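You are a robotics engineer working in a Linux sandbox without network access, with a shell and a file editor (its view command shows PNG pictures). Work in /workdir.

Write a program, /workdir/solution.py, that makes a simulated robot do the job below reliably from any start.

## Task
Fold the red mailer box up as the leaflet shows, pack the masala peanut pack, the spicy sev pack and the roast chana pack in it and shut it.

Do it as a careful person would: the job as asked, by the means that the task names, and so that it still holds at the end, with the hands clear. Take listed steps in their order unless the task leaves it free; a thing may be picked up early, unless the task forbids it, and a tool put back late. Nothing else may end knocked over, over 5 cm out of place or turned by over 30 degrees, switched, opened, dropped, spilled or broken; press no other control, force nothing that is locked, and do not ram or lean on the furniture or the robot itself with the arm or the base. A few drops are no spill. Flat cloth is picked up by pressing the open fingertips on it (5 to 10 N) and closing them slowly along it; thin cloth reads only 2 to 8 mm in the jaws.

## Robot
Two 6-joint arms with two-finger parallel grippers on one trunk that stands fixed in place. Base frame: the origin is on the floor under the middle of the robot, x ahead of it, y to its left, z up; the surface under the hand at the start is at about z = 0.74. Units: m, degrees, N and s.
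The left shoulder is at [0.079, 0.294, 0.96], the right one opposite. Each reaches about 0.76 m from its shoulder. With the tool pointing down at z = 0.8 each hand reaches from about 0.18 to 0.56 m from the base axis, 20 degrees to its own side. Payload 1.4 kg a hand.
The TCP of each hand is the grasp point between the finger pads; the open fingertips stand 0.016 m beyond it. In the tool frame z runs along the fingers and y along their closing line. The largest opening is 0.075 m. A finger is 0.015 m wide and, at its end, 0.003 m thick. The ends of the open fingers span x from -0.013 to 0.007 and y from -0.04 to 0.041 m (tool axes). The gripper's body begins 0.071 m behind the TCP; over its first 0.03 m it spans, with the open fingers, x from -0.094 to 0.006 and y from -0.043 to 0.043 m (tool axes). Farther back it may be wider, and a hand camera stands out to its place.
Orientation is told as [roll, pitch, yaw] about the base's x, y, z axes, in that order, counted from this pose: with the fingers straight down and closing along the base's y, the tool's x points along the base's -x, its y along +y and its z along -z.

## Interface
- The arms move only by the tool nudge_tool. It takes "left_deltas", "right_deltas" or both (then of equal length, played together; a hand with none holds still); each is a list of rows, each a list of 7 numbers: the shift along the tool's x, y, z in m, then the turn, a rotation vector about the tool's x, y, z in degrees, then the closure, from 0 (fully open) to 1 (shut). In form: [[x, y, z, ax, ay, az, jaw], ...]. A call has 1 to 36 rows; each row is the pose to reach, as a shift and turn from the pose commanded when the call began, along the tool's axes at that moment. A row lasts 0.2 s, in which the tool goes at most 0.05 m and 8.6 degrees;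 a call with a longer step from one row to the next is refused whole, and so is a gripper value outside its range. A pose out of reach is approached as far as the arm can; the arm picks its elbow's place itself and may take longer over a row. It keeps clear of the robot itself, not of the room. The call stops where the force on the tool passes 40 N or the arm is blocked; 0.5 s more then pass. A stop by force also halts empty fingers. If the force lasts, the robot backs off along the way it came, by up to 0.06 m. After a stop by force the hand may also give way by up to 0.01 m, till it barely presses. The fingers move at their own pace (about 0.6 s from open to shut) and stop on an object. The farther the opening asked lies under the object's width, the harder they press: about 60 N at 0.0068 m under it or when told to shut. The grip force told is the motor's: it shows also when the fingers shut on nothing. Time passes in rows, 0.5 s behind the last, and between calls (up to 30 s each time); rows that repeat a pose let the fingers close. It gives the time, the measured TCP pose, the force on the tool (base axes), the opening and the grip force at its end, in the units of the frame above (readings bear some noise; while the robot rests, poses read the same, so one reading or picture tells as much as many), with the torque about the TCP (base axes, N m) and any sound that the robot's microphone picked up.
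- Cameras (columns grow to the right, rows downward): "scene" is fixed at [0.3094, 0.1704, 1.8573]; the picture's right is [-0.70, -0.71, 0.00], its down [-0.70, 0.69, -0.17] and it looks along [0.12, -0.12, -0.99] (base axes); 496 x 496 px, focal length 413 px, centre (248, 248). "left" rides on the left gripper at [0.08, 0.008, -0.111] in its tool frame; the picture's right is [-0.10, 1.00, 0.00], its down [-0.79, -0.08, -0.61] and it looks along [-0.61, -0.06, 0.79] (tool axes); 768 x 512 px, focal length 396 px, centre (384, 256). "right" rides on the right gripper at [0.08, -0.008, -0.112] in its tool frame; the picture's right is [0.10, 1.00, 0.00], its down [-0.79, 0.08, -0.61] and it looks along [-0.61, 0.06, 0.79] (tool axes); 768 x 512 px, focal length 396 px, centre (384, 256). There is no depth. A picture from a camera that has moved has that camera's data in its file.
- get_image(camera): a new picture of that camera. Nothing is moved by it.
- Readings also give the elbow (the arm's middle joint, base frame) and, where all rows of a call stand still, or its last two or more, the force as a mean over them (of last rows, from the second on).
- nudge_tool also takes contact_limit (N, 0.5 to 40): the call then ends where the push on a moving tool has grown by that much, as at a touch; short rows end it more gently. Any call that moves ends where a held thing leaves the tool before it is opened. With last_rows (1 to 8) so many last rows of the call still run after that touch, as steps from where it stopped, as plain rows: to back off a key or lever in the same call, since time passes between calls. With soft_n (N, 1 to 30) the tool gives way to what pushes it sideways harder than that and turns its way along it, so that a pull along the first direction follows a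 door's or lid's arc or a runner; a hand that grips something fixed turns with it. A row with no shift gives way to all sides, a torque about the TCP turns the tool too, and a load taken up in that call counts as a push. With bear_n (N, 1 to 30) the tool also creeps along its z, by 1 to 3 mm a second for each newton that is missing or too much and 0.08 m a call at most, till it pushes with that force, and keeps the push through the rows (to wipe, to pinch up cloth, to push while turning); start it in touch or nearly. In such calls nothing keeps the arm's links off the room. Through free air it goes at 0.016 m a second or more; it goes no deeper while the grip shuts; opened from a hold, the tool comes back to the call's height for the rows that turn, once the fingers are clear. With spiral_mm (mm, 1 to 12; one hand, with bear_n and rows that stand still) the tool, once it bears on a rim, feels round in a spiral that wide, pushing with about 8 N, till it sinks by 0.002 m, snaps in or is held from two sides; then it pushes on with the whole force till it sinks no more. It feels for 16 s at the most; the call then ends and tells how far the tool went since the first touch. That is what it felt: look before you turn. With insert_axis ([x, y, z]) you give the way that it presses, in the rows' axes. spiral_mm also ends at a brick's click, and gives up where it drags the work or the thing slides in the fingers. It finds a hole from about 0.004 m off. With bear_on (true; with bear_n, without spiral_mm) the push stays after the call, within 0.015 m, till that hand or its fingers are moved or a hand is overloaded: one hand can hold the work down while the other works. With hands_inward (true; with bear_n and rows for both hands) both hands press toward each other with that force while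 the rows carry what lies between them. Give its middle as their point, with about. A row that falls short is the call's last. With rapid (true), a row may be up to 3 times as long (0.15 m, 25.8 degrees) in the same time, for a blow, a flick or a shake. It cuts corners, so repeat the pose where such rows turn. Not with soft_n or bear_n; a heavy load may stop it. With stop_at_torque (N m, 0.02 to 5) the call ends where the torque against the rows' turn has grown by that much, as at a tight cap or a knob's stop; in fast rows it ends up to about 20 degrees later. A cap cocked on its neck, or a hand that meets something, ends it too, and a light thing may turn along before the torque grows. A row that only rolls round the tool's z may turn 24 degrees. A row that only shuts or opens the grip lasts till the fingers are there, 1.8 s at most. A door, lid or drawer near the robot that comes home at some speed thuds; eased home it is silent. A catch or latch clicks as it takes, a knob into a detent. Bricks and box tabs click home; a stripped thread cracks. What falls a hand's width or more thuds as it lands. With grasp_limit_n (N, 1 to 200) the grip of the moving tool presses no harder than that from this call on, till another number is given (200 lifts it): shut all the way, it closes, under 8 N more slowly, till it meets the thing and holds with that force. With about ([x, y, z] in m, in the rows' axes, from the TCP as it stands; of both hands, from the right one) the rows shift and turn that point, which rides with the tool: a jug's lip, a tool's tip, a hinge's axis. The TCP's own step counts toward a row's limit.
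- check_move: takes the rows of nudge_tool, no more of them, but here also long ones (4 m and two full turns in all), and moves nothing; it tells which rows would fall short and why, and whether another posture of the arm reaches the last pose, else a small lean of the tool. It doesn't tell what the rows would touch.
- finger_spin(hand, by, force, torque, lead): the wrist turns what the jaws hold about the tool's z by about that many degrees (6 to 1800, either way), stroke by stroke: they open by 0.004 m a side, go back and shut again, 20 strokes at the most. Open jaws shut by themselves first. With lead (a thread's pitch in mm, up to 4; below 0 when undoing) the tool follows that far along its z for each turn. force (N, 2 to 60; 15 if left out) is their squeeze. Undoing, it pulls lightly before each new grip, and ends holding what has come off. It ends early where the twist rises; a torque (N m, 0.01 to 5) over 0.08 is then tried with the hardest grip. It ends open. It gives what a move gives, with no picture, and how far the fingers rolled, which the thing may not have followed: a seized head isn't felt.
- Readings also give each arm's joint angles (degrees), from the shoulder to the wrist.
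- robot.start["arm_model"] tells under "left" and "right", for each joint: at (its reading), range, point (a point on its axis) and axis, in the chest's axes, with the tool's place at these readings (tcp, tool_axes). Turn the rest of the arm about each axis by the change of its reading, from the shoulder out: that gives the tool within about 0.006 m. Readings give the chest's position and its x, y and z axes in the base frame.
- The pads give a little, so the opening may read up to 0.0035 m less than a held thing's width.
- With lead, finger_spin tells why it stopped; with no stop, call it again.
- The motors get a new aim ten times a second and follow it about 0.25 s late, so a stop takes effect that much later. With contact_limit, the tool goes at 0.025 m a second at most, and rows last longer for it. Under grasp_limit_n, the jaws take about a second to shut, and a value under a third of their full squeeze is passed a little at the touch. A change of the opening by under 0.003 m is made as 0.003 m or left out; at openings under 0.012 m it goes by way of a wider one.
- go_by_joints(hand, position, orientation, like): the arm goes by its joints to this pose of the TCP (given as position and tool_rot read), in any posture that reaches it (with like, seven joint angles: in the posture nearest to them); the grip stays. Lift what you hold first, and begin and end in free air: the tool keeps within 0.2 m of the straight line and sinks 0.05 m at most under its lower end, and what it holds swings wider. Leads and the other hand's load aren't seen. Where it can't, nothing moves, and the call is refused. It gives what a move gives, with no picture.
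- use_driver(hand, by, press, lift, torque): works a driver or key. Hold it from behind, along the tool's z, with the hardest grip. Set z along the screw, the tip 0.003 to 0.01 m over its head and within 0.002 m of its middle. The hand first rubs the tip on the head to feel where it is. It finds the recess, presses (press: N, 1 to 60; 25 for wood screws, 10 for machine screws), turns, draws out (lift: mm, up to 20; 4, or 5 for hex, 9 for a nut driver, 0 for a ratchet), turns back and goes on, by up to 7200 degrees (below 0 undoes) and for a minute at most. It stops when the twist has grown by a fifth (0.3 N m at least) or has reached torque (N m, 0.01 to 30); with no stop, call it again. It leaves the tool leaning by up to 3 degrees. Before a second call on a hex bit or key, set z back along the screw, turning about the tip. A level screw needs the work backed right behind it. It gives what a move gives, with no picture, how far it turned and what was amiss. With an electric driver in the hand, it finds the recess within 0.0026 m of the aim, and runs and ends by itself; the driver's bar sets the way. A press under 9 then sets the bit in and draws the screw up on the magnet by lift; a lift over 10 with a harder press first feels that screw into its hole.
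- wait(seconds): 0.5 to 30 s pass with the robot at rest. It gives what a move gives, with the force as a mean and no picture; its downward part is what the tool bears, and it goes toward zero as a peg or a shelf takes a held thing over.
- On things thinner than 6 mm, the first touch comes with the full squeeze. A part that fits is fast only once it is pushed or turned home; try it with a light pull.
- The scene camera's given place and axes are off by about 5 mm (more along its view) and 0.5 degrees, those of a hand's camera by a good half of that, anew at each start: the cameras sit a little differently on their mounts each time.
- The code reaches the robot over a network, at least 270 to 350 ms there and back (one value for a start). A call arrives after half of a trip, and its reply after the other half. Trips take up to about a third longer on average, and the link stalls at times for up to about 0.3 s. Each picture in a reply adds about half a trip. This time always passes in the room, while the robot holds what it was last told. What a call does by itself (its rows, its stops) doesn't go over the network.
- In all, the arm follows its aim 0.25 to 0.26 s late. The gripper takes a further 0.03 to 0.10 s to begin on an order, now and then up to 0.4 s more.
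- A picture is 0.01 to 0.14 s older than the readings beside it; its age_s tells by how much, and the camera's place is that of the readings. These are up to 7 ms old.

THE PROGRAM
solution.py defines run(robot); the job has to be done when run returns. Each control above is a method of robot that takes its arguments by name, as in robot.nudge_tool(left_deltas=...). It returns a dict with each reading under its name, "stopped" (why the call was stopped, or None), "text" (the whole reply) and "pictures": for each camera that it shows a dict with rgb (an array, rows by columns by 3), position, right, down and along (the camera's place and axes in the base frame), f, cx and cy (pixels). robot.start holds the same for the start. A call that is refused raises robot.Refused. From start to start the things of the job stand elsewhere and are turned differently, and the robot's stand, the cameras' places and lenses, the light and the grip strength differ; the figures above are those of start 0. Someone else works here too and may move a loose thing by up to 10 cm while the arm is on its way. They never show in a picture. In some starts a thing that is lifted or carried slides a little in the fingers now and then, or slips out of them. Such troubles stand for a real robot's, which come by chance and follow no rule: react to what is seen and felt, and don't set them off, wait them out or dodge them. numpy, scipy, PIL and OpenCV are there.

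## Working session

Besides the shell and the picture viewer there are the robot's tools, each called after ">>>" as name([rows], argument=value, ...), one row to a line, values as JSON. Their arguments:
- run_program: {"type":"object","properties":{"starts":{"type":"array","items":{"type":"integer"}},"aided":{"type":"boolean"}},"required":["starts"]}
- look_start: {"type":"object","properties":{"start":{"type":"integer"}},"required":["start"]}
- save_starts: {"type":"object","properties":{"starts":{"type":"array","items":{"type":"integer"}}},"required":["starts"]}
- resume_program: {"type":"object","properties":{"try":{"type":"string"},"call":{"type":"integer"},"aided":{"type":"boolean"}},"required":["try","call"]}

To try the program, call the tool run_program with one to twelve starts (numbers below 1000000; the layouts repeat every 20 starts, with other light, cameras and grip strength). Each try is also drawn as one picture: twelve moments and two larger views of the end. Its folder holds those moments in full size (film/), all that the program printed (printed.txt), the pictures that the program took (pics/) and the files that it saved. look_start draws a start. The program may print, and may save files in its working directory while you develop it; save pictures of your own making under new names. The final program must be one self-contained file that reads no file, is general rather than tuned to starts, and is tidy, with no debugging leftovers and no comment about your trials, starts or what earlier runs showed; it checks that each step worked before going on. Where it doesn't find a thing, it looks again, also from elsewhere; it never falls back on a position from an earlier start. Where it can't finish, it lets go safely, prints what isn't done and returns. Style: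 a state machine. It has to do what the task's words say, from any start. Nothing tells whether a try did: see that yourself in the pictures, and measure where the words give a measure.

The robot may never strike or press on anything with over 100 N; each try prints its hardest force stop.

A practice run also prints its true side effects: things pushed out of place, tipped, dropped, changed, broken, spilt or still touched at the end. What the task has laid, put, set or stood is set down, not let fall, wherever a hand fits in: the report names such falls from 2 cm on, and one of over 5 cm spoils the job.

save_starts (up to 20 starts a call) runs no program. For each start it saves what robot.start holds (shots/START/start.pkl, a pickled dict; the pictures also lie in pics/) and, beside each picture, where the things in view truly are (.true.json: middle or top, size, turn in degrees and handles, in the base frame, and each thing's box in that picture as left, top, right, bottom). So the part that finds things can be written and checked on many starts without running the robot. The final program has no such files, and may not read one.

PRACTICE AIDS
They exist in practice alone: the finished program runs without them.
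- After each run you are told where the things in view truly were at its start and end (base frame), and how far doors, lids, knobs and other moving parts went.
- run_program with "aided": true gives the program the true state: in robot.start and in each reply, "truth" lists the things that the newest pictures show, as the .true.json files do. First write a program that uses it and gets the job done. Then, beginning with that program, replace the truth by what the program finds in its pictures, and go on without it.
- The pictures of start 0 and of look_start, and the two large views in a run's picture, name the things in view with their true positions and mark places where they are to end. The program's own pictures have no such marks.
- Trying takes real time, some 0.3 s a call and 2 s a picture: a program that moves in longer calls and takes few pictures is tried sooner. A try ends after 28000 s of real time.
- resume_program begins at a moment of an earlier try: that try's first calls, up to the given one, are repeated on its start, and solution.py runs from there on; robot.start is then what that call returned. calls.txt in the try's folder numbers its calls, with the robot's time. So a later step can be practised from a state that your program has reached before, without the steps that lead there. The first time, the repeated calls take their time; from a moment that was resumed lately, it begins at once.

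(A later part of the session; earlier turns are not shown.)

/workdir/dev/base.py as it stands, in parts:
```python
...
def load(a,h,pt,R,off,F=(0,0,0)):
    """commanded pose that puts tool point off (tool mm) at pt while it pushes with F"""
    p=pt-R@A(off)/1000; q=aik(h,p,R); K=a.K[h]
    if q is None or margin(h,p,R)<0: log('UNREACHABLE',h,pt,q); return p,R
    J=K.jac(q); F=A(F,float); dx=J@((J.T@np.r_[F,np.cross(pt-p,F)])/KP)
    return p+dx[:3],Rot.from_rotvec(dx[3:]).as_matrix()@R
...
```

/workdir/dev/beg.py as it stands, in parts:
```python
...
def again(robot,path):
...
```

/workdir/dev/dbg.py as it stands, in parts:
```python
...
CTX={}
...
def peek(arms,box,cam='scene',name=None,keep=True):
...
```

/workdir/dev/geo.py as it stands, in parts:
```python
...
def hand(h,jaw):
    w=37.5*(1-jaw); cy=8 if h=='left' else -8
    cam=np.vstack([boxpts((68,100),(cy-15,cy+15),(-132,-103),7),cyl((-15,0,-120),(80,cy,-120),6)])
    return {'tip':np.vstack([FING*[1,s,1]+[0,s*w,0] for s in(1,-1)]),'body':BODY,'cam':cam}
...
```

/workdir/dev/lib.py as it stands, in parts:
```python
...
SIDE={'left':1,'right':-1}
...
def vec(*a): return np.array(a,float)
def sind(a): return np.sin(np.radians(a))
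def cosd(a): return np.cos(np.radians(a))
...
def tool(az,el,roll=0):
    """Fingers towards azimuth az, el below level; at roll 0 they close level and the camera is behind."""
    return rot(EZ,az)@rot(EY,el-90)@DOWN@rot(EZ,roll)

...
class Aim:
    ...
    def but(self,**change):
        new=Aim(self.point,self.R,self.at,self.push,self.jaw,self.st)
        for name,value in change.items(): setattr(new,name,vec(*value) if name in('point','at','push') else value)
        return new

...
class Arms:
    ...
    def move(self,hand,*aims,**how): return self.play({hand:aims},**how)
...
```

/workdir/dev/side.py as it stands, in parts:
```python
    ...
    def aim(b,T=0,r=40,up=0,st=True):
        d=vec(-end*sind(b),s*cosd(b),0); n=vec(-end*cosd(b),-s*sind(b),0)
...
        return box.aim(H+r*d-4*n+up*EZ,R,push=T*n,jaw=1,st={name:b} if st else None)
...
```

```bash
cd /workdir/dev; cat side.py beg.py b2.py a4.py mk.sh lg.sh
```

```text
def pointing(az,el,camera):
    """Fingers towards az and el below level, with the camera as nearly on the given side as can be."""
    z=tool(az,el)[:,2]; x=unit(camera-z*(camera@z)); return np.c_[x,np.cross(z,x),z]
def carry(arms,box,hand,grip,R,goal,lift=0):
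    start=vec(*box.origin[:2],box.yaw); aims=[]
    for k in np.linspace(0,1,7)[1:]:
        b=Box(*(start+(vec(*goal)-start)*k)); aims.append(b.aim(grip+lift*EZ,R,st={'pose':(*b.origin[:2],b.yaw)}))
    arms.move(hand,*aims,step=25,bend=6,tag='carry'); box.place(*goal)
def turn_box(arms,box,goal):
    park(arms,'right'); R=rot(EY,-11)@tool(-90,84); grip=vec(-64,25,38)
    arms.swing(left=[box.aim((260,20,240),scoop_pose('left',box,vec(100,20,0),-EX)[0](30,20)),box.aim((130,0,260),tool(-90,60)),box.aim(grip+(10,0,190),tool(-90,70)),box.aim(grip+(-8,0,120),R,jaw=0.2)])
    arms.move('left',box.aim(grip+(-8,0,45),R),box.aim(grip,R),step=20,tag='down')
    arms.move('left',arms.aim['left'].but(jaw=1),grasp_limit_n=25,tag='pinch'); peek(arms,box,'left')
    carry(arms,box,'left',grip,R,goal)
    arms.move('left',arms.aim['left'].but(jaw=0.5),grasp_limit_n=200,tag='open')
    arms.move('left',box.aim(grip+(-15,0,90),R),tag='up'); peek(arms,box,'left','turned')
def fold_ear(arms,box,hand,end,top=156):
    s=SIDE[hand]; name=('bear' if end>0 else 'fear')+hand[0].upper(); H=vec(end*56.4,s*89.8,22)
    def aim(b,T=0,r=40,up=0,st=True):
        d=vec(-end*sind(b),s*cosd(b),0); n=vec(-end*cosd(b),-s*sind(b),0)
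        if end>0: R=tool(-s*np.interp(b,(-45,20,155),(82,80,72)),np.interp(b,(20,155),(34,44)),s*np.interp(b,(10,120),(-75,0)))
        else: R=tool(-s*np.interp(b,(-45,60,155),(74,92,105)),42)
        return box.aim(H+r*d-4*n+up*EZ,R,push=T*n,jaw=1,st={name:b} if st else None)
    first=box.angles.get(name,-40)-(40 if end>0 else 28)
    a0=aim(first,0,50,st=False); back=lambda d,up:a0.but(point=a0.point+box.R@vec(0,s*d,up))
    arms.swing(**{hand:[back(55,40)]})
    arms.move(hand,back(40,8),a0,step=25,tag='near')
    arms.move(hand,*[aim(b,2.2) for b in np.linspace(first+25,top,13)],step=18,tag='ear'); peek(arms,box,hand,name+'max',keep=False)
    arms.move(hand,aim(130),aim(100),aim(75,0,45,st=False).but(st={name:88}),aim(60,0,95,25,False),step=22,tag='out'); peek(arms,box,hand,name)

def grab_front(arms,box,hand,Y,angle=82,force=15):
    s=SIDE[hand]; wall=rot(EY,angle-90); R=wall@tool(-90*s,56); at=lambda h:vec(-56.4,Y,CARD/2)+wall@vec(0,0,h)
    arms.swing(**{hand:[box.aim(at(120),R,jaw=0.3)]})
    arms.move(hand,box.aim(at(80),R),box.aim(at(32),R),step=20,tag='down')
    arms.move(hand,arms.aim[hand].but(jaw=1),grasp_limit_n=30,tag='pinch')
    arms.move(hand,arms.aim[hand].but(point=arms.where(hand),push=(0,0,-force)),step=12,tag='lean')
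def tilted(box,aim,s,by):
    """The aim, turned with the box about its bottom edge opposite the side s."""
    pivot=box.world((0,-s*93.2,0)); R=rot(box.R@EX,s*by)
    return aim.but(point=pivot+R@(aim.point-pivot),R=R@aim.R,push=(0,0,0))
def roll_side(arms,box,hand,holder):
    s=SIDE[hand]; n=hand[0].upper(); inward=-s*EY
    pose=lambda lean,el=65:rot(np.cross(inward,EZ),lean)@tool(0,el)
    def under(a,b,c,T,lean,gap=0,y=210,off=5):
        st={'outer'+n:a,'top'+n:b,'inner'+n:c}; Rp,tp=fold(st)['inner'+n]
        return box.aim(Rp@vec(0,s*y,-off)+tp,pose(lean),(0,-s*gap/2,16),T*Rp[:,2],1-gap/75,st)
    held=arms.aim[holder]
    arms.swing(**{hand:[box.aim((20,s*275,70),pose(52),jaw=1)]})
    arms.move(holder,tilted(box,held,s,0),tilted(box,held,s,13),step=15,tag='tilt'); peek(arms,box,hand,'tilt'+n,keep=False)
    arms.move(hand,box.aim((0,s*255,22),pose(52)),box.aim((0,s*200,22),pose(52)),step=20,tag='under')
    arms.move(holder,tilted(box,held,s,0),held,step=15,tag='flat'); peek(arms,box,hand,'flat'+n,keep=False); a,b,c=20,3,3
    arms.move(hand,*[under(x,b+5,c+5,1.6,np.interp(x,(30,90),(52,15)),np.interp(x,(55,90),(0,75))) for x in np.linspace(a+5,90,6)],step=20,tag='raise'); peek(arms,box,hand,'raised'+n)
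    arms.move(hand,under(90,25,12,2.5,8,75),under(90,45,13,2.5,3,75),under(90,65,14,2.5,0,75),step=15,tag='over'); peek(arms,box,hand,'over'+n)
    def jaws(y,z,gap,total,T=0,lean=0):
        d=vec(0,-s*cosd(total),-sind(total))
        return box.aim((8,s*y,z),pose(lean),(0,-s*gap/2,16),T*d,1-gap/75,{'top'+n:min(88,total*0.65),'inner'+n:total-min(88,total*0.65)})
    arms.move(hand,jaws(43,68,75,90,2.5),jaws(44,52,72,110,2.5),step=8,tag='spread'); peek(arms,box,hand,'spread'+n)
    arms.move(hand,jaws(46,46,56,117,2.5),jaws(51,36,47,130,2.5),step=4,loose=True,tag='sink'); peek(arms,box,hand,'sink'+n)
    arms.move(hand,jaws(58,30,44,142,2,-5),jaws(68,26,38,157,1,-10),step=4,loose=True,tag='close'); peek(arms,box,hand,'close'+n)
    arms.move(hand,jaws(78,20,30,172,0,-13),step=4,loose=True,rest=2,tag='close'); peek(arms,box,hand,'c16'+n)
    arms.move(hand,jaws(85,18,21,180,0,-13).but(jaw=None),loose=True,tag='close')
    arms.move(hand,arms.aim[hand].but(jaw=1),grasp_limit_n=18,loose=True,tag='pinch'); peek(arms,box,hand,'pinch'+n)
def upright(arms,box,hand):
    s=SIDE[hand]; R=tool(-s*82,34,-s*75); at=lambda X,Y,Z=36,T=0:box.aim((X,s*Y,Z),R,push=(-T,0,0),jaw=1)
    arms.swing(**{hand:[at(40,190,70),at(90,150,45)]})
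    arms.move(hand,at(85,76),at(60,76,T=3),step=20,rest=1,tag='nudge'); peek(arms,box,hand,'nudged',keep=False)
    arms.move(hand,at(80,76),at(85,150,45),at(40,190,70),step=20,tag='out'); peek(arms,box,hand,'upright')
def begin(robot,pose=None,*hands):
    arms=Arms(Counted(robot)); box=Box(*(pose or (424,196,-11.7))); CTX['box']=box
    b=[t for t in robot.start.get('truth',[]) if t['name']=='red mailer box']
    if b and robot.start.get('mock') and not pose: box.place(b[0]['centre'][0]*1000,b[0]['centre'][1]*1000,b[0]['yaw']+90)
    if pose and not robot.start.get('mock'):
        for h in hands or HANDS:
            before=arms.pose(h)[0]; arms.settle(h); log('settle',h,arms.pose(h)[0]-before,arms.reading['time'])
    return arms,box
def again(robot,path):
    import pickle
    d=pickle.load(open('/workdir/runs/'+path+'.pkl','rb')); s=d['state']; CTX['n']=d['n']
    arms=Arms(Counted(robot)); box=Box(*s['pose']); box.angles=s['angles']; CTX['box']=box
    arms.reading=d['read']; arms.jaw=s['jaw']; arms.sent=s['sent']
    for h,a in s['aim'].items():
        arms.aim[h]=Aim(a['point'],a['R'],a['at'],a['push'],a['jaw'])
        if robot.start.get('mock'): arms.sent[h]=(arms.aim[h].tcp,a['R'])
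    return arms,box
CTX['mute']=('touch','seat','release','down','press','shove','tilt','flat','under','out','raise','over','spread','sink')
def run(robot):
    arms,box=again(robot,'062_start0/upright_left')
    a=arms.aim['right']; h=box.world((-56.4,0,1.35)); Q=rot(box.R@EY,10)
    arms.move('right',a.but(point=h+Q@(a.point-h),R=Q@a.R),tag='turn'); peek(arms,box,'left')
    roll_side(arms,box,'left','right')
    arms.move('left',arms.aim['left'].but(jaw=0.4),grasp_limit_n=200,loose=True,tag='open'); peek(arms,box,'left','openL')
    arms.move('left',arms.aim['left'].but(point=box.world((-20,85,110))),tag='up'); peek(arms,box,'right','upL')
CTX['mute']=('touch','seat','release','down','press','shove')
def run(robot):
    arms,box=begin(robot,(412,111,93))
    lift_chain(arms,box); fold_front(arms,box); fold_back(arms,box)
#!/bin/bash
# usage: mk.sh files... -> solution.py (lib, box, dbg, steps, fold, beg, files)
cd /workdir; cat dev/lib.py dev/box.py dev/dbg.py dev/steps.py dev/fold.py dev/side.py dev/beg.py "$@" > solution.py
#!/bin/bash
cd /workdir; R=$(ls -d runs/* | tail -1); echo $R; rm -f last; ln -s $R last
sed -E -e 's/ +/ /g' -e 's/\[ /[/g' -e "s/'//g" $R/log.txt | cut -c1-240
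```

```bash
cd /workdir; cat > dev/b3.py <<'E'
CTX['mute']=()
def run(robot):
    arms,box=again(robot,'062_start0/upL_right')
    R=tool(0,65); P=lambda z,jaw=None,F=0:box.aim((8,89.7,z),R,push=(0,0,-F),jaw=jaw)
    arms.move('left',P(100,0.45),P(60),P(24),step=20,tag='down'); peek(arms,box,'left')
    arms.move('left',P(24,1),grasp_limit_n=12,loose=True,tag='pinch'); peek(arms,box,'left','p1')
    arms.move('left',P(22,1,8),loose=True,step=5,rest=1,tag='slide'); peek(arms,box,'left')
    arms.move('left',P(18,1,16),loose=True,step=5,rest=1,tag='slide'); peek(arms,box,'left','p2')
    arms.move('left',P(12,1,24),loose=True,step=5,rest=1,tag='slide'); peek(arms,box,'left','p3')
    arms.move('left',P(14,0.45),grasp_limit_n=200,loose=True,tag='open'); peek(arms,box,'left','p4')
    arms.move('left',P(110),tag='up'); peek(arms,box,'right','upL')
E
dev/mk.sh dev/b3.py; FROM=062_start0/upL_right.pkl python3 dev/dry.py 0 | tail -12; tail -30 runs/062_start0/log.txt | cut -c1-330
```

```text
0 down r.f35-front:0
0 pinch l.f23-bearL:0 l.f35-fearL:0 l.f50-innerL:0 l.f50-outerL:0 l.f50-topL:0 r.f35-front:0
0 slide l.f27-bearL:0 l.f38-fearL:0 l.f50-innerL:0 l.f50-outerL:0 l.f54-topL:0 r.f35-front:0
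0 slide l.f31-bearL:0 l.f42-fearL:0 l.f50-innerL:0 l.f54-outerL:0 l.f58-topL:0 r.f35-front:0
0 slide l.f35-bearL:0 l.f54-fearL:0 l.f62-outerL:0 l.f66-innerL:0 l.f66-topL:0 r.f35-front:0
0 open r.f35-front:0
0 up r.f35-front:0
t226 nudge l at[63.7 83.2 39.5] e[3.7 7.2 3.5] F[-2.3 -5.  -3.8] w0.0
  SEE nudged #115 {'bearL': 87.0, 'fearR': -25.4, 'front': 78.3, 'wingL': -1.1, 'fearL': 84.3, 'back': 92.4, 'lid': -30.7} ([0.405, 0.174, 0.741], 15.0, 0)
  SEE upright #117 {'fearR': -25.4, 'front': 78.3, 'wingL': -1.4, 'bearL': 87.0, 'back': 85.4, 'fearL': 84.3} ([0.405, 0.174, 0.742], 15.0, 0)
t231 turn r at[-61.7 -57.   33.7] e[-3.  -3.3 -2.3] F[ -0.1   0.1 -14.4] w2.4
  SEE  #119 {'fearR': -25.4, 'front': 88.5, 'wingL': -1.4, 'bearL': 87.0, 'back': 85.4, 'fearL': 84.3} ([0.405, 0.174, 0.742], 15.0, 0)
  SEE  #121 {'fearR': -25.4, 'front': 88.5, 'wingL': -1.4, 'bearL': 87.0, 'back': 85.4, 'fearL': 84.3} ([0.405, 0.174, 0.742], 16.0, 0)
  SEE tiltL #124 {'fearR': -26.3, 'front': 89.1, 'outerR': 8.7, 'topR': 2.1, 'back': 85.1, 'bearR': -32.2, 'innerR': 1.4, 'fearL': 84.3} ([0.405, 0.173, 0.766], 17.0, 12)
  SEE flatL #127 {'innerL': 7.1, 'topL': 7.9, 'fearR': -26.5, 'front': 88.9, 'outerL': 14.7, 'outerR': 0.7, 'fearL': 84.3, 'bearL': 87.0, 'topR': 1.2, 'back': 84.8, 'bearR': -32.1} ([0.405, 0.174, 0.742], 17.0, 0)
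  SEE raisedL #129 {'innerL': 7.3, 'fearR': -26.5, 'front': 88.9, 'topL': 8.5, 'outerL': 90.4, 'fearL': 90.0, 'outerR': 0.7, 'wingL': -1.4, 'bearL': 90.0, 'topR': 1.2, 'back': 84.8} ([0.405, 0.174, 0.741], 17.0, 0)
  SEE overL #131 {'topL': 63.6, 'innerL': 13.1, 'fearR': -26.5, 'front': 88.9, 'outerL': 90.3, 'fearL': 89.9, 'bearL': 89.9, 'outerR': 0.7, 'wingL': -1.4, 'back': 84.8, 'topR': 1.2} ([0.405, 0.174, 0.741], 17.0, 0)
t266 spread l at[ 2.  49.4 51.2] e[-6.   5.4 -0.8] F[ 1.6 -0.5 -5.2] w71.8
  SEE spreadL #133 {'topL': 95.2, 'innerL': 22.0, 'outerL': 90.3, 'fearL': 89.9, 'bearL': 89.9, 'fearR': -26.5, 'front': 88.9, 'outerR': 0.7, 'back': 85.1, 'wingL': -1.4, 'topR': 1.2} ([0.405, 0.174, 0.741], 17.0, 0)
t268 sink l at[ 6.4 54.4 36.1] e[-1.6  3.4  0.1] F[ 0.9  0.8 -3.6] w47.0
  SEE sinkL #135 {'innerL': 39.3, 'topL': 98.1, 'outerL': 90.2, 'bearL': 89.8, 'fearL': 89.8, 'fearR': -26.5, 'front': 88.9, 'back': 85.7, 'outerR': 0.7, 'wingL': -1.4, 'topR': 1.2} ([0.405, 0.174, 0.741], 17.0, 0)
t271 close l at[ 8.9 70.6 30.2] e[ 0.9 -3.4  8.2] F[0. 0. 0.] w20.1
    {'stopped': 'stopped in row 6 (left hand): the held thing left the tool; the commanded pose is now the measured one', 'stopped in row 6 (left hand)': 'the held thing left the tool; the commanded pose is now the measured one'}
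  SEE closeL #137 {'innerL': 74.4, 'outerL': 88.9, 'topL': 87.4, 'bearL': 89.4, 'fearL': 89.4, 'fearR': -26.5, 'front': 89.1, 'outerR': 0.7, 'back': 85.8, 'wingL': -1.4, 'topR': 1.2} ([0.407, 0.173, 0.742], 17.0, 0)
t273 close l at[ 9.  76.6 28.6] e[ 1.  -3.4  8.6] F[ 3.3 -0.6 -8.6] w19.0
  SEE c16L #139 {'innerL': 81.4, 'outerL': 89.3, 'topL': 84.8, 'bearL': 89.4, 'fearL': 89.5, 'fearR': -26.5, 'front': 88.8, 'outerR': 0.7, 'back': 85.8, 'wingL': -1.4, 'topR': 1.2} ([0.408, 0.172, 0.741], 17.0, 0)
t275 close l at[ 8.7 79.  28.4] e[ 0.7 -4.  10.4] F[  4.1  -0.8 -10.7] w16.8
  SEE c12L #141 {'innerL': 92.2, 'outerL': 90.2, 'topL': 76.8, 'bearL': 89.8, 'fearL': 89.8, 'fearR': -26.5, 'front': 88.7, 'outerR': 0.7, 'back': 85.7, 'wingL': -1.4, 'topR': 1.2} ([0.409, 0.172, 0.741], 17.0, 0)
t278 close l at[10.4 85.4 28.9] e[ 2.4  0.4 14.9] F[0. 0. 0.] w8.4
    {'stopped': 'stopped in row 3 (left hand): the held thing left the tool; the commanded pose is now the measured one', 'stopped in row 3 (left hand)': 'the held thing left the tool; the commanded pose is now the measured one'}
  SEE c9L #143 {'innerL': 108.8, 'outerL': 89.9, 'topL': 71.3, 'bearL': 89.5, 'fearL': 89.5, 'fearR': -26.5, 'front': 87.5, 'outerR': 0.6, 'back': 85.7, 'wingL': -1.4, 'topR': 1.2} ([0.412, 0.173, 0.742], 17.0, 0)
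t280 open l at[ 4.9 85.  14.1] e[0.1 0.1 0.1] F[ 0.2 -0.1 -0.2] w45.4
  SEE openL #145 {'outerL': 89.9, 'innerL': 109.2, 'fearL': 89.5, 'bearL': 89.5, 'topL': 69.5, 'fearR': -26.5, 'front': 87.6, 'outerR': 0.6, 'back': 85.7, 'wingL': -1.4, 'topR': 1.2} ([0.412, 0.173, 0.742], 17.0, 0)
t282 up l at[-22.4  86.4 106.1] e[-2.4  1.4 -3.9] F[-0.7  0.3  2.7] w45.4
  SEE upL #147 {'fearR': -26.5, 'topL': 69.5, 'front': 87.6, 'fearL': 89.5, 'innerL': 109.2, 'outerL': 89.9, 'outerR': 0.6, 'bearL': 89.5, 'wingL': -1.4, 'topR': 1.2, 'back': 85.7} ([0.412, 0.173, 0.742], 17.0, 0)
  SEE upL #148 {'fearR': -26.5, 'topL': 69.5, 'front': 87.6, 'fearL': 89.5, 'innerL': 109.2, 'outerL': 89.9, 'outerR': 0.6, 'bearL': 89.5, 'wingL': -1.4, 'topR': 1.2, 'back': 85.7} ([0.412, 0.173, 0.742], 17.0, 0)
```

>>> resume_program(try="062_start0", call=148, aided=true)

```text
start 0: the program ran to its end; ended at 301 s after 14 calls; force stops 0; side effects: gift front is still touched; picture: runs/065_start0/film.png
truly, at the start (base frame, m): red mailer box middle [0.424, 0.196, 0.741], turned -102.0 degrees; masala peanut pack middle [0.352, -0.226, 0.757], turned -77.0 degrees; red mailer box inside top [0.427, 0.195, 0.743], turned -102.0 degrees; spicy sev pack middle [0.426, -0.205, 0.757], turned -74.0 degrees; roast chana pack middle [0.499, -0.184, 0.757], turned -71.0 degrees; red mailer box front wall middle [0.337, 0.214, 0.741], turned to 0.0 degrees (shut 90.0, open 0.0); red mailer box right front ear middle [0.314, 0.101, 0.741], turned to -0.0 degrees (shut 90.0, open 0.0); red mailer box right outer wall middle [0.398, 0.072, 0.741], turned to -0.0 degrees (shut 90.0, open 0.0); red mailer box left front ear middle [0.361, 0.326, 0.741], turned to -0.0 degrees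 (shut 90.0, open 0.0); red mailer box right wall top middle [0.391, 0.037, 0.741], turned to 0.0 degrees (shut 90.0, open 0.0); red mailer box back wall middle [0.511, 0.178, 0.741], turned to -0.0 degrees (shut 90.0, open 0.0); red mailer box left outer wall middle [0.449, 0.319, 0.741], turned to -0.0 degrees (shut 90.0, open 0.0); red mailer box right back ear middle [0.486, 0.065, 0.741], turned to 0.0 degrees (shut 90.0, open 0.0); red mailer box right inner wall middle [0.384, 0.003, 0.741], turned to 0.0 degrees (shut 90.0, open 0.0); red mailer box left wall top middle [0.456, 0.354, 0.741], turned to 0.0 degrees (shut 90.0, open 0.0); red mailer box left back ear middle [0.533, 0.291, 0.741], turned to 0.0 degrees (shut 90.0, open 0.0)
truly, at the end (base frame, m): red mailer box middle [0.411, 0.174, 0.742], turned -72.0 degrees; masala peanut pack middle [0.352, -0.226, 0.757], turned -77.0 degrees; red mailer box inside top [0.415, 0.175, 0.743], turned -72.0 degrees; spicy sev pack middle [0.426, -0.205, 0.757], turned -74.0 degrees; roast chana pack middle [0.499, -0.184, 0.757], turned -71.0 degrees; red mailer box left wall top middle [0.383, 0.26, 0.807], turned to 80.4 degrees (shut 90.0, open 0.0); red mailer box right front ear middle [0.38, 0.046, 0.773], turned to -26.5 degrees (shut 90.0, open 0.0); red mailer box front wall middle [0.356, 0.156, 0.774], turned to 87.7 degrees (shut 90.0, open 0.0); red mailer box left inner wall middle [0.384, 0.256, 0.776], turned to 98.9 degrees (shut 90.0, open 0.0); red mailer box left outer wall middle [0.382, 0.263, 0.774], turned to 89.6 degrees (shut 90.0, open 0.0); red mailer box left lid wing middle [0.463, 0.302, 0.853], turned to -1.4 degrees (shut 90.0, open 0.0); red mailer box left front ear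 middle [0.352, 0.25, 0.774], turned to 89.5 degrees (shut 90.0, open 0.0); red mailer box left back ear middle [0.414, 0.27, 0.774], turned to 89.5 degrees (shut 90.0, open 0.0); red mailer box right outer wall middle [0.449, 0.054, 0.742], turned to 0.4 degrees (shut 90.0, open 0.0); red mailer box right wall top middle [0.46, 0.02, 0.743], turned to 1.1 degrees (shut 90.0, open 0.0); red mailer box lid middle [0.495, 0.201, 0.853], turned to -29.4 degrees (shut 90.0, open 0.0)
truly, parts that move: red mailer box front wall turns from 90 (shut) to 0 (open) degrees: 0 at the start, 0 to 87.7 on the way, 87.7 at the end; red mailer box right front ear turns from 90 (shut) to 0 (open) degrees: -0 at the start, -26.5 to -0 on the way, -26.5 at the end; red mailer box right outer wall turns from 90 (shut) to 0 (open) degrees: -0 at the start, -0 to 0.6 on the way, 0.4 at the end; red mailer box left front ear turns from 90 (shut) to 0 (open) degrees: -0 at the start, -0 to 89.5 on the way, 89.5 at the end; red mailer box right wall top turns from 90 (shut) to 0 (open) degrees: 0 at the start, 0 to 1.2 on the way, 1.1 at the end; red mailer box back wall turns from 90 (shut) to 0 (open) degrees: -0 at the start, -0 to 87.6 on the way, 87.6 at the end; red mailer box left outer wall turns from 90 (shut) to 0 (open) degrees: -0 at the start, -0 to 89.9 on the way, 89.6 at the end; red mailer box right back ear turns from 90 (shut) to 0 (open) degrees: 0 at the start, 0 to 0 on the way, 0 at the end
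```

```bash
cd /workdir; dev/lg.sh
```

```text
runs/065_start0
t284 down l at[8.2 89.7 24.3] e[0.2 0. 0.3] F[-0.2 0.1 0. ] w42.3
 SEE #150 {innerL: 109.1, outerL: 89.9, bearL: 89.5, topL: 69.5, fearL: 89.5, fearR: -26.5, front: 87.7, outerR: 0.6, back: 85.7, wingL: -1.4, topR: 1.2} ([0.412, 0.173, 0.742], 17.0, 0)
t288 pinch l at[8. 90. 23.3] e[-0. 0.3 -0.7] F[-0.5 0.2 1.1] w10.2
 SEE p1 #152 {innerL: 109.2, outerL: 89.9, bearL: 89.5, topL: 69.4, fearL: 89.5, fearR: -26.5, front: 87.7, outerR: 0.6, back: 85.7, wingL: -1.4, topR: 1.2} ([0.412, 0.173, 0.742], 17.0, 0)
t291 slide l at[6.6 90. 22.2] e[-1.4 0.3 0.2] F[0.5 0. -8.7] w10.1
 SEE #154 {innerL: 109.3, outerL: 89.9, bearL: 89.5, topL: 69.4, fearL: 89.5, fearR: -26.5, front: 87.6, outerR: 0.6, back: 85.7, wingL: -1.4, topR: 1.2} ([0.412, 0.173, 0.742], 17.0, 0)
t294 slide l at[5. 90.2 20.3] e[-3. 0.5 2.3] F[1.7 -0.3 -20. ] w8.8
 SEE p2 #156 {outerL: 89.9, innerL: 109.7, bearL: 89.5, topL: 70.4, fearL: 89.5, fearR: -26.5, front: 87.1, outerR: 0.6, back: 85.6, wingL: -1.4, topR: 1.2} ([0.412, 0.173, 0.742], 18.0, 0)
t297 slide l at[0.2 92.9 14.2] e[-7.8 3.2 2.2] F[2.4 -0.5 -30.1] w8.8
 SEE p3 #158 {outerL: 89.8, innerL: 105.2, bearL: 89.5, topL: 75.0, fearL: 89.5, fearR: -26.5, front: 87.2, outerR: 0.6, back: 85.6, wingL: -1.4, topR: 1.2} ([0.412, 0.173, 0.742], 18.0, 0)
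t299 open l at[4.5 96.9 10.4] e[-3.5 7.2 -3.6] F[-0.7 -1. 2. ] w41.0
 {heard: click, click}
 SEE p4 #160 {outerL: 89.6, innerL: 98.9, fearL: 89.5, bearL: 89.5, topL: 80.4, fearR: -26.5, front: 87.7, back: 87.6, wingL: -1.4, topR: 1.1} ([0.411, 0.174, 0.742], 18.0, 0)
t301 up l at[6.3 93.2 106.3] e[-1.7 3.5 -3.7] F[-1. -0.2 2.4] w41.0
 SEE upL #162 {topL: 80.4, fearR: -26.5, front: 87.7, innerL: 98.9, outerL: 89.6, wingL: -1.4, fearL: 89.5, bearL: 89.5, topR: 1.1, lid: -29.4} ([0.411, 0.174, 0.742], 18.0, 0)
```

```bash
cd /workdir
cat > dev/b3.py <<'E'
CTX['mute']=()
def seat(arms,box,hand):
    s=SIDE[hand]; n=hand[0].upper(); R=tool(0,65); P=lambda z,jaw=None,F=0,y=89.7:box.aim((8,s*y,z),R,push=(0,0,-F),jaw=jaw)
    arms.move(hand,arms.aim[hand].but(jaw=1),grasp_limit_n=12,loose=True,tag='pinch'); peek(arms,box,hand,'p1')
    arms.move(hand,P(24,1,18),P(12,1,24),loose=True,step=7,rest=1,tag='slide'); peek(arms,box,hand,'p3')
    arms.move(hand,P(16,1),loose=True,step=20,tag='ease'); peek(arms,box,hand)
    arms.move(hand,P(16,0.6),grasp_limit_n=200,loose=True,tag='open'); peek(arms,box,hand,'p4')
    arms.move(hand,P(95),P(95,1),tag='up')
    arms.move(hand,P(74),P(66,1,12),step=8,rest=1,tag='top'); peek(arms,box,hand)
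    arms.move(hand,P(66,1,22),step=8,rest=1,tag='top'); peek(arms,box,hand)
    arms.move(hand,P(70),P(100),tag='up'); peek(arms,box,hand,'seated'+n)
def run(robot):
    arms,box=again(robot,'062_start0/sinkL_left'); hand='left'; s=1; n='L'
    def jaws(y,z,gap,total,T=0):
        d=vec(0,-s*cosd(total),-sind(total))
        return box.aim((8,s*y,z),tool(0,65),(0,-s*gap/2,16),T*d,1-gap/75)
    arms.move(hand,jaws(59,32,38,145,2.5),jaws(72,29,23,160,3),jaws(79,28,16,168,3),jaws(85,27,7,180,3),step=4,loose=True,rest=2,tag='close'); peek(arms,box,hand,'close'+n)
    seat(arms,box,hand)
E
dev/mk.sh dev/b3.py; FROM=062_start0/sinkL_left.pkl python3 dev/dry.py 0 | tail -3
```

```text
0 top r.f31-front:0
0 top r.f31-front:0
0 up r.f31-front:0
```

>>> resume_program(try="062_start0", call=135, aided=true)

```text
start 0: the program ran to its end; ended at 292 s after 17 calls; force stops 0; side effects: gift front is still touched; picture: runs/066_start0/film.png
truly, at the start (base frame, m): red mailer box middle [0.424, 0.196, 0.741], turned -102.0 degrees; masala peanut pack middle [0.352, -0.226, 0.757], turned -77.0 degrees; red mailer box inside top [0.427, 0.195, 0.743], turned -102.0 degrees; spicy sev pack middle [0.426, -0.205, 0.757], turned -74.0 degrees; roast chana pack middle [0.499, -0.184, 0.757], turned -71.0 degrees; red mailer box front wall middle [0.337, 0.214, 0.741], turned to 0.0 degrees (shut 90.0, open 0.0); red mailer box right front ear middle [0.314, 0.101, 0.741], turned to -0.0 degrees (shut 90.0, open 0.0); red mailer box right outer wall middle [0.398, 0.072, 0.741], turned to -0.0 degrees (shut 90.0, open 0.0); red mailer box left front ear middle [0.361, 0.326, 0.741], turned to -0.0 degrees (shut 90.0, open 0.0); red mailer box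 right wall top middle [0.391, 0.037, 0.741], turned to 0.0 degrees (shut 90.0, open 0.0); red mailer box back wall middle [0.511, 0.178, 0.741], turned to -0.0 degrees (shut 90.0, open 0.0); red mailer box left outer wall middle [0.449, 0.319, 0.741], turned to -0.0 degrees (shut 90.0, open 0.0); red mailer box right back ear middle [0.486, 0.065, 0.741], turned to 0.0 degrees (shut 90.0, open 0.0); red mailer box right inner wall middle [0.384, 0.003, 0.741], turned to 0.0 degrees (shut 90.0, open 0.0); red mailer box left wall top middle [0.456, 0.354, 0.741], turned to 0.0 degrees (shut 90.0, open 0.0); red mailer box left back ear middle [0.533, 0.291, 0.741], turned to 0.0 degrees (shut 90.0, open 0.0)
truly, at the end (base frame, m): red mailer box middle [0.405, 0.174, 0.742], turned -73.0 degrees; masala peanut pack middle [0.352, -0.226, 0.757], turned -77.0 degrees; red mailer box inside top [0.409, 0.175, 0.743], turned -73.0 degrees; spicy sev pack middle [0.426, -0.205, 0.757], turned -74.0 degrees; roast chana pack middle [0.499, -0.184, 0.757], turned -71.0 degrees; red mailer box left inner wall middle [0.375, 0.275, 0.81], turned to 50.8 degrees (shut 90.0, open 0.0); red mailer box right front ear middle [0.373, 0.047, 0.772], turned to -26.5 degrees (shut 90.0, open 0.0); red mailer box front wall middle [0.351, 0.157, 0.774], turned to 88.8 degrees (shut 90.0, open 0.0); red mailer box left wall top middle [0.366, 0.303, 0.794], turned to 55.5 degrees (shut 90.0, open 0.0); red mailer box left front ear middle [0.348, 0.253, 0.773], turned to 85.4 degrees (shut 90.0, open 0.0); red mailer box left back ear middle [0.411, 0.271, 0.774], turned to 87.1 degrees (shut 90.0, open 0.0); red mailer box left outer wall middle [0.372, 0.284, 0.766], turned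 to 48.9 degrees (shut 90.0, open 0.0); red mailer box left lid wing middle [0.462, 0.302, 0.852], turned to -1.4 degrees (shut 90.0, open 0.0); red mailer box right outer wall middle [0.442, 0.054, 0.742], turned to 0.7 degrees (shut 90.0, open 0.0); red mailer box right wall top middle [0.453, 0.019, 0.742], turned to 1.2 degrees (shut 90.0, open 0.0); red mailer box lid middle [0.493, 0.201, 0.852], turned to -29.8 degrees (shut 90.0, open 0.0)
truly, parts that move: red mailer box front wall turns from 90 (shut) to 0 (open) degrees: 0 at the start, 0 to 89.1 on the way, 88.8 at the end; red mailer box right front ear turns from 90 (shut) to 0 (open) degrees: -0 at the start, -26.5 to -0 on the way, -26.5 at the end; red mailer box right outer wall turns from 90 (shut) to 0 (open) degrees: -0 at the start, -0 to 8.7 on the way, 0.7 at the end; red mailer box left front ear turns from 90 (shut) to 0 (open) degrees: -0 at the start, -0 to 90 on the way, 85.4 at the end; red mailer box right wall top turns from 90 (shut) to 0 (open) degrees: 0 at the start, 0 to 2.1 on the way, 1.2 at the end; red mailer box back wall turns from 90 (shut) to 0 (open) degrees: -0 at the start, -0 to 86.1 on the way, 86.1 at the end; red mailer box left outer wall turns from 90 (shut) to 0 (open) degrees: -0 at the start, -0 to 90.4 on the way, 48.9 at the end; red mailer box right back ear turns from 90 (shut) to 0 (open) degrees: 0 at the start, -33 to 0 on the way, -32.1 at the end
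```

```bash
cd /workdir; dev/lg.sh
```

```text
runs/066_start0
t271 close l at[6.9 83.9 31.3] e[-1.1 -1.1 4.3] F[2.1 3. -4.8] w17.6
 SEE closeL #137 {innerL: 84.0, outerL: 89.3, topL: 83.0, bearL: 89.4, fearL: 89.5, fearR: -26.5, front: 88.8, outerR: 0.7, back: 85.9, wingL: -1.4, topR: 1.2} ([0.405, 0.174, 0.741], 17.0, 0)
t273 pinch l at[7. 84.4 31.3] e[-1. -0.6 4.3] F[2.1 2.8 -5. ] w17.7
 SEE p1 #139 {innerL: 84.4, outerL: 89.0, topL: 82.9, bearL: 89.4, fearL: 89.4, fearR: -26.5, front: 88.8, outerR: 0.7, back: 85.9, wingL: -1.4, topR: 1.2} ([0.405, 0.174, 0.741], 17.0, 0)
t277 slide l at[-1.2 87.1 12. ] e[-9.2 -2.6 0. ] F[2.1 0.3 -27.9] w19.9
 SEE p3 #141 {innerL: 86.4, outerL: 89.0, bearL: 89.4, fearL: 89.4, topL: 81.6, fearR: -26.5, front: 88.7, outerR: 0.7, back: 85.9, wingL: -1.4, topR: 1.2} ([0.405, 0.174, 0.741], 17.0, 0)
t280 ease l at[7.9 84.8 18.5] e[-0.1 -4.9 2.5] F[1.3 0.7 -2.3] w19.5
 SEE #143 {innerL: 88.2, outerL: 89.1, bearL: 89.4, fearL: 89.4, topL: 80.3, fearR: -26.5, front: 88.8, outerR: 0.7, back: 85.9, wingL: -1.4, topR: 1.2} ([0.405, 0.174, 0.741], 17.0, 0)
t281 open l at[8.3 85.9 18.5] e[0.3 -3.8 2.5] F[1.2 0.5 -2.3] w30.4
 SEE p4 #145 {outerL: 88.8, innerL: 84.1, bearL: 89.4, fearL: 89.4, topL: 80.2, fearR: -26.5, front: 88.8, outerR: 0.7, back: 85.9, wingL: -1.4, topR: 1.2} ([0.405, 0.174, 0.741], 17.0, 0)
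t284 up l at[6.4 88.2 92.6] e[-1.6 -1.5 -2.4] F[-0.3 0.5 1.6] w0.0
t287 top l at[4.1 88.2 70.5] e[-3.9 -1.5 4.5] F[2.6 -0.2 -17.6] w0.0
 SEE #148 {innerL: 56.6, topL: 62.3, fearR: -26.5, front: 88.7, fearL: 85.3, bearL: 89.7, outerL: 49.1, wingL: -1.4, outerR: 0.7, back: 85.9, topR: 1.2} ([0.405, 0.174, 0.741], 17.0, 0)
t290 top l at[-1.8 90.4 65.1] e[-9.8 0.7 -0.9] F[1.5 0.1 -24.7] w0.0
 SEE #150 {innerL: 58.0, topL: 61.1, fearR: -26.5, front: 88.7, fearL: 85.4, bearL: 90.1, outerL: 49.2, wingL: -1.4, outerR: 0.7, back: 86.1, topR: 1.2} ([0.405, 0.174, 0.741], 17.0, 0)
t292 up l at[6.1 90.2 98. ] e[-1.9 0.5 -2. ] F[-0.4 0.3 1.3] w0.0
 SEE seatedL #152 {innerL: 50.8, fearR: -26.5, front: 88.8, topL: 55.5, fearL: 85.4, bearL: 87.1, outerL: 48.9, wingL: -1.4, outerR: 0.7, topR: 1.2, lid: -29.8} ([0.405, 0.174, 0.742], 17.0, 0)
```

```bash
cd /workdir; python3 - <<'E'
import pickle
for p in ['062_start0/closeL_left','062_start0/c16L_left','062_start0/c12L_left','062_start0/c9L_left','064_start0/closeL_left','064_start0/c16L_left','064_start0/pinchL_left','065_start0/p1_left','065_start0/p2_left','065_start0/p3_left','066_start0/closeL_left','066_start0/p1_left']:
    d=pickle.load(open('runs/'+p+'.pkl','rb')); r=d['read']
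    print(p,r['left_grip_width'],r['left_grip_force'],r['left_tool_rot'],r['left_wrist_force'],round(75*(1-d['state']['jaw']['left']),1))
print(r['text'])
E
cat runs/064_start0/log.txt | tail -12 | cut -c1-150; cat dev/mont.py | head -30
```

```text
062_start0/closeL_left 0.0201 15.9 [-1.3, -24.9, 17.3] [0.9, 1.0, -0.5] 23.0
062_start0/c16L_left 0.019 26.3 [-1.2, -25.3, 17.3] [-3.4, 1.3, 8.8] 16.0
062_start0/c12L_left 0.0168 32.5 [-1.2, -25.3, 17.3] [-5.1, 1.2, 12.8] 12.5
062_start0/c9L_left 0.0084 58.4 [0.7, -25.8, 15.6] [0.4, -0.6, 0.9] 9.0
064_start0/closeL_left 0.0381 0.4 [10.3, -24.5, 12.6] [-1.1, -0.9, 1.3] 38.0
064_start0/c16L_left 0.0291 8.9 [10.9, -24.7, 12.1] [0.9, 0.4, 0.6] 30.0
064_start0/pinchL_left 0.0284 14.2 [11.4, -24.7, 12.0] [-4.1, 1.1, 9.0] 0.0
065_start0/p1_left 0.0102 7.9 [-0.2, -25.1, 17.0] [-0.2, -0.7, 1.0] 0.0
065_start0/p2_left 0.0088 28.0 [0.2, -24.4, 16.4] [-1.7, -0.2, 20.7] 0.0
065_start0/p3_left 0.0088 27.2 [0.7, -23.3, 16.2] [-1.3, 0.0, 28.6] 0.0
066_start0/closeL_left 0.0176 48.5 [-1.3, -24.6, 18.2] [-3.9, 0.8, 7.3] 7.0
066_start0/p1_left 0.0177 13.4 [-0.9, -24.7, 18.1] [-1.8, -1.3, 7.2] 0.0
time: 273.1
left_position: [0.3795, 0.2582, 0.7858]
left_tool_rot: [-0.9, -24.7, 18.1]
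left_wrist_force: [-1.8, -1.3, 7.2]
left_mean force: [-2.18, -1.25, 6.18]
left_wrist_torque: [-0.34, -0.13, -0.04]
left_grip_width: 0.0177
left_grip_force: 13.4
left_joint angles: [9.5, 17.3, 0.0, 134.8, 5.3, 100.3, 25.2]
left_elbow: [0.1569, 0.284, 1.2121]
right_position: [0.3653, 0.0949, 0.7869]
right_tool_rot: [2.6, -33.5, 103.3]
right_wrist_force: [1.0, 0.2, 14.3]
right_mean force: [0.21, -0.59, 14.84]
right_wrist_torque: [0.2, 0.01, 0.01]
right_grip_width: 0.0024
right_grip_force: 32.3
right_joint angles: [46.5, 50.2, 0.0, 79.0, 33.2, 60.9, -53.0]
right_elbow: [0.213, -0.1382, 1.129]
left joints allow a turn about the tool's z of: [150.0, -90.0]
chest position: [-0.0002, -0.0002, 0.96]
chest axes: [[1.0, 0.0, 0.0003], [0.0, 1.0, 0.0001], [-0.0003, -0.0001, 1.0]]
t254 close l at[ 6.6 65.5 27.4] e[-1.4 -2.5  1.4] F[ 0.8  1.4 -1.8] w38.1
  SEE closeL #135 {'innerL': 57.3, 'outerL': 90.0, 'topL': 97.9, 'bearL': 89.6, 'fearL': 89.6, 'fearR': -26.8, 'front': 88.5, 'outerR': 0.7, 'back': 8
t256 close l at[ 7.5 68.3 27.5] e[-0.5 -9.7  7.5] F[0. 0. 0.] w29.1
    {'stopped': 'stopped in row 4 (left hand): the held thing left the tool; the commanded pose is now the measured one', 'stopped in row 4 (left hand
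  SEE c16L #137 {'innerL': 66.7, 'outerL': 90.4, 'topL': 94.1, 'bearL': 90.9, 'fearL': 91.1, 'fearR': -26.8, 'front': 88.5, 'back': 85.9, 'outerR': 0.
t257 close l at[ 7.8 74.7 27.2] e[ -0.2 -10.3   9.2] F[ 3.3  2.  -7.4] w29.1
t259 pinch l at[ 8.4 74.3 27.1] e[  0.4 -10.7   9.1] F[ 3.4  1.9 -7.4] w28.4
  SEE pinchL #140 {'innerL': 70.6, 'outerL': 90.5, 'topL': 91.2, 'bearL': 92.4, 'fearL': 93.8, 'fearR': -26.8, 'front': 88.3, 'back': 85.8, 'outerR': 
t260 open l at[ 7.3 78.  18.6] e[ 0.2 -7.3  0.6] F[ 0.6  1.3 -0.4] w45.4
  SEE openL #142 {'outerL': 89.1, 'innerL': 63.5, 'bearL': 89.4, 'topL': 96.9, 'fearL': 89.4, 'fearR': -26.8, 'front': 88.3, 'outerR': 0.7, 'back': 85
t262 up l at[-22.2  86.2 105.7] e[-2.2  1.2 -4.3] F[-0.5 -0.2  2.5] w45.4
  SEE upL #144 {'innerL': 37.6, 'fearR': -26.8, 'front': 88.4, 'topL': 56.3, 'fearL': 85.4, 'outerL': 51.6, 'outerR': 0.7, 'bearL': 87.1, 'wingL': -1.
import sys,pickle,glob,os,numpy as np,cv2
# usage: mont.py out cols scale files...
out,cols,sc=sys.argv[1],int(sys.argv[2]),float(sys.argv[3])
ims=[]
for f in sys.argv[4:]:
    if f.endswith('.pkl'): im=pickle.load(open(f,'rb'))['pic']['rgb'][:,:,::-1]
    else: im=cv2.imread(f)
    if im.shape[1]==768: im=im[::-1,::-1]
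    im=cv2.resize(np.ascontiguousarray(im),None,fx=sc,fy=sc,interpolation=cv2.INTER_AREA if sc<1 else cv2.INTER_CUBIC)
    cv2.putText(im,os.path.basename(f)[:-4],(4,14),0,0.5,(0,255,255),1)
    ims.append(im)
h=max(i.shape[0] for i in ims); w=max(i.shape[1] for i in ims)
rows=(len(ims)+cols-1)//cols
W=np.zeros((rows*h,cols*w,3),np.uint8)
for k,im in enumerate(ims): W[k//cols*h:k//cols*h+im.shape[0],k%cols*w:k%cols*w+im.shape[1]]=im
cv2.imwrite(out,W)
```

```bash
cd /workdir; cat > dev/b3.py <<'E'
CTX['mute']=()
def seat(arms,box,hand):
    s=SIDE[hand]; n=hand[0].upper(); R=tool(0,65); P=lambda z,jaw=None,F=0,y=89.7:box.aim((8,s*y,z),R,push=(0,0,-F),jaw=jaw)
    arms.move(hand,arms.aim[hand].but(jaw=1),grasp_limit_n=9,loose=True,tag='pinch'); peek(arms,box,hand,'p1')
    arms.move(hand,P(11,1,14),P(3,1,18),loose=True,step=7,rest=1,tag='slide'); peek(arms,box,hand,'p3')
    arms.move(hand,P(8,1),loose=True,step=20,tag='ease'); peek(arms,box,hand)
    arms.move(hand,P(8,0.6),grasp_limit_n=200,loose=True,tag='open'); peek(arms,box,hand,'p4')
    arms.move(hand,P(95),P(95,1),tag='up')
    arms.move(hand,P(74),P(66,1,12),step=8,rest=1,tag='top'); peek(arms,box,hand)
    arms.move(hand,P(66,1,22),step=8,rest=1,tag='top'); peek(arms,box,hand)
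    arms.move(hand,P(70),P(100),tag='up'); peek(arms,box,hand,'seated'+n)
def run(robot):
    arms,box=again(robot,'062_start0/sinkL_left'); hand='left'; s=1; n='L'
    def jaws(y,z,gap,total,T=0):
        d=vec(0,-s*cosd(total),-sind(total))
        return box.aim((8,s*y,z),tool(0,65),(0,-s*gap/2,16),T*d,1-gap/75)
    arms.move(hand,jaws(55,28,42,141,2.5),jaws(60,19,37,151,2),jaws(66,12,31,159,2),step=4,loose=True,rest=1,tag='close'); peek(arms,box,hand,'close'+n)
    arms.move(hand,jaws(76,12,18,170,2),jaws(85,12,0,180,0).but(at=(0,-s*4.8,16)),step=4,loose=True,rest=2,tag='close'); peek(arms,box,hand,'hard'+n)
    seat(arms,box,hand)
E
dev/mk.sh dev/b3.py; FROM=062_start0/sinkL_left.pkl python3 dev/dry.py 0 | tail -1; sed -i "s/w{s.width(h):.1f}\")/w{s.width(h):.1f} g{r[h+'_grip_force']:.0f}\")/" dev/dbg.py; dev/mk.sh dev/b3.py; grep -n "grip_force" dev/dry.py dev/dbg.py | cut -c1-150
```

```text
0 up r.f31-front:0
dev/dry.py:16:        s.st={'left_grip_force':0,**{k:v for k,v in s.start.items() if k not in('arm_model','pictures')}}
dev/dbg.py:12:        log(f"t{r['time']:.0f} {tag} {h[0]} at{w} e{e} F{F} w{s.width(h):.1f} g{r[h+'_grip_force']:.0f}")
dev/dbg.py:13:    ex={k:v for k,v in r.items() if not any(k==h+'_'+x for h in HANDS for x in ('position','tool_rot','wrist_force','wrist_torque','grip
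```

>>> resume_program(try="062_start0", call=135, aided=true)

```text
start 0: the program ran to its end; ended at 294 s after 19 calls; force stops 0; side effects: gift front is still touched; picture: runs/067_start0/film.png
truly, at the start (base frame, m): red mailer box middle [0.424, 0.196, 0.741], turned -102.0 degrees; masala peanut pack middle [0.352, -0.226, 0.757], turned -77.0 degrees; red mailer box inside top [0.427, 0.195, 0.743], turned -102.0 degrees; spicy sev pack middle [0.426, -0.205, 0.757], turned -74.0 degrees; roast chana pack middle [0.499, -0.184, 0.757], turned -71.0 degrees; red mailer box front wall middle [0.337, 0.214, 0.741], turned to 0.0 degrees (shut 90.0, open 0.0); red mailer box right front ear middle [0.314, 0.101, 0.741], turned to -0.0 degrees (shut 90.0, open 0.0); red mailer box right outer wall middle [0.398, 0.072, 0.741], turned to -0.0 degrees (shut 90.0, open 0.0); red mailer box left front ear middle [0.361, 0.326, 0.741], turned to -0.0 degrees (shut 90.0, open 0.0); red mailer box right wall top middle [0.391, 0.037, 0.741], turned to 0.0 degrees (shut 90.0, open 0.0); red mailer box back wall middle [0.511, 0.178, 0.741], turned to -0.0 degrees (shut 90.0, open 0.0); red mailer box left outer wall middle [0.449, 0.319, 0.741], turned to -0.0 degrees (shut 90.0, open 0.0); red mailer box right back ear middle [0.486, 0.065, 0.741], turned to 0.0 degrees (shut 90.0, open 0.0); red mailer box right inner wall middle [0.384, 0.003, 0.741], turned to 0.0 degrees (shut 90.0, open 0.0); red mailer box left wall top middle [0.456, 0.354, 0.741], turned to 0.0 degrees (shut 90.0, open 0.0); red mailer box left back ear middle [0.533, 0.291, 0.741], turned to 0.0 degrees (shut 90.0, open 0.0)
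truly, at the end (base frame, m): red mailer box middle [0.406, 0.174, 0.742], turned -73.0 degrees; masala peanut pack middle [0.352, -0.226, 0.757], turned -77.0 degrees; red mailer box inside top [0.41, 0.175, 0.743], turned -73.0 degrees; spicy sev pack middle [0.426, -0.205, 0.757], turned -74.0 degrees; roast chana pack middle [0.499, -0.184, 0.757], turned -71.0 degrees; red mailer box left wall top middle [0.379, 0.26, 0.807], turned to 84.3 degrees (shut 90.0, open 0.0); red mailer box right front ear middle [0.374, 0.047, 0.772], turned to -26.5 degrees (shut 90.0, open 0.0); red mailer box front wall middle [0.351, 0.157, 0.774], turned to 88.8 degrees (shut 90.0, open 0.0); red mailer box left inner wall middle [0.38, 0.257, 0.775], turned to 95.0 degrees (shut 90.0, open 0.0); red mailer box left outer wall middle [0.378, 0.264, 0.774], turned to 89.6 degrees (shut 90.0, open 0.0); red mailer box left back ear middle [0.41, 0.27, 0.774], turned to 89.5 degrees (shut 90.0, open 0.0); red mailer box left front ear middle [0.348, 0.251, 0.773], turned to 89.5 degrees (shut 90.0, open 0.0); red mailer box left lid wing middle [0.458, 0.302, 0.853], turned to -1.4 degrees (shut 90.0, open 0.0); red mailer box right outer wall middle [0.443, 0.054, 0.742], turned to 0.6 degrees (shut 90.0, open 0.0); red mailer box lid middle [0.49, 0.2, 0.853], turned to -29.7 degrees (shut 90.0, open 0.0); red mailer box right wall top middle [0.454, 0.02, 0.742], turned to 1.2 degrees (shut 90.0, open 0.0)
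truly, parts that move: red mailer box front wall turns from 90 (shut) to 0 (open) degrees: 0 at the start, 0 to 88.9 on the way, 88.8 at the end; red mailer box right front ear turns from 90 (shut) to 0 (open) degrees: -0 at the start, -26.5 to -0 on the way, -26.5 at the end; red mailer box right outer wall turns from 90 (shut) to 0 (open) degrees: -0 at the start, -0 to 0.7 on the way, 0.6 at the end; red mailer box left front ear turns from 90 (shut) to 0 (open) degrees: -0 at the start, -0 to 90 on the way, 89.5 at the end; red mailer box right wall top turns from 90 (shut) to 0 (open) degrees: 0 at the start, 0 to 1.2 on the way, 1.2 at the end; red mailer box back wall turns from 90 (shut) to 0 (open) degrees: -0 at the start, -0 to 87.9 on the way, 87.9 at the end; red mailer box left outer wall turns from 90 (shut) to 0 (open) degrees: -0 at the start, -0 to 90.4 on the way, 89.6 at the end; red mailer box right back ear turns from 90 (shut) to 0 (open) degrees: 0 at the start, 0 to 0 on the way, 0 at the end
```

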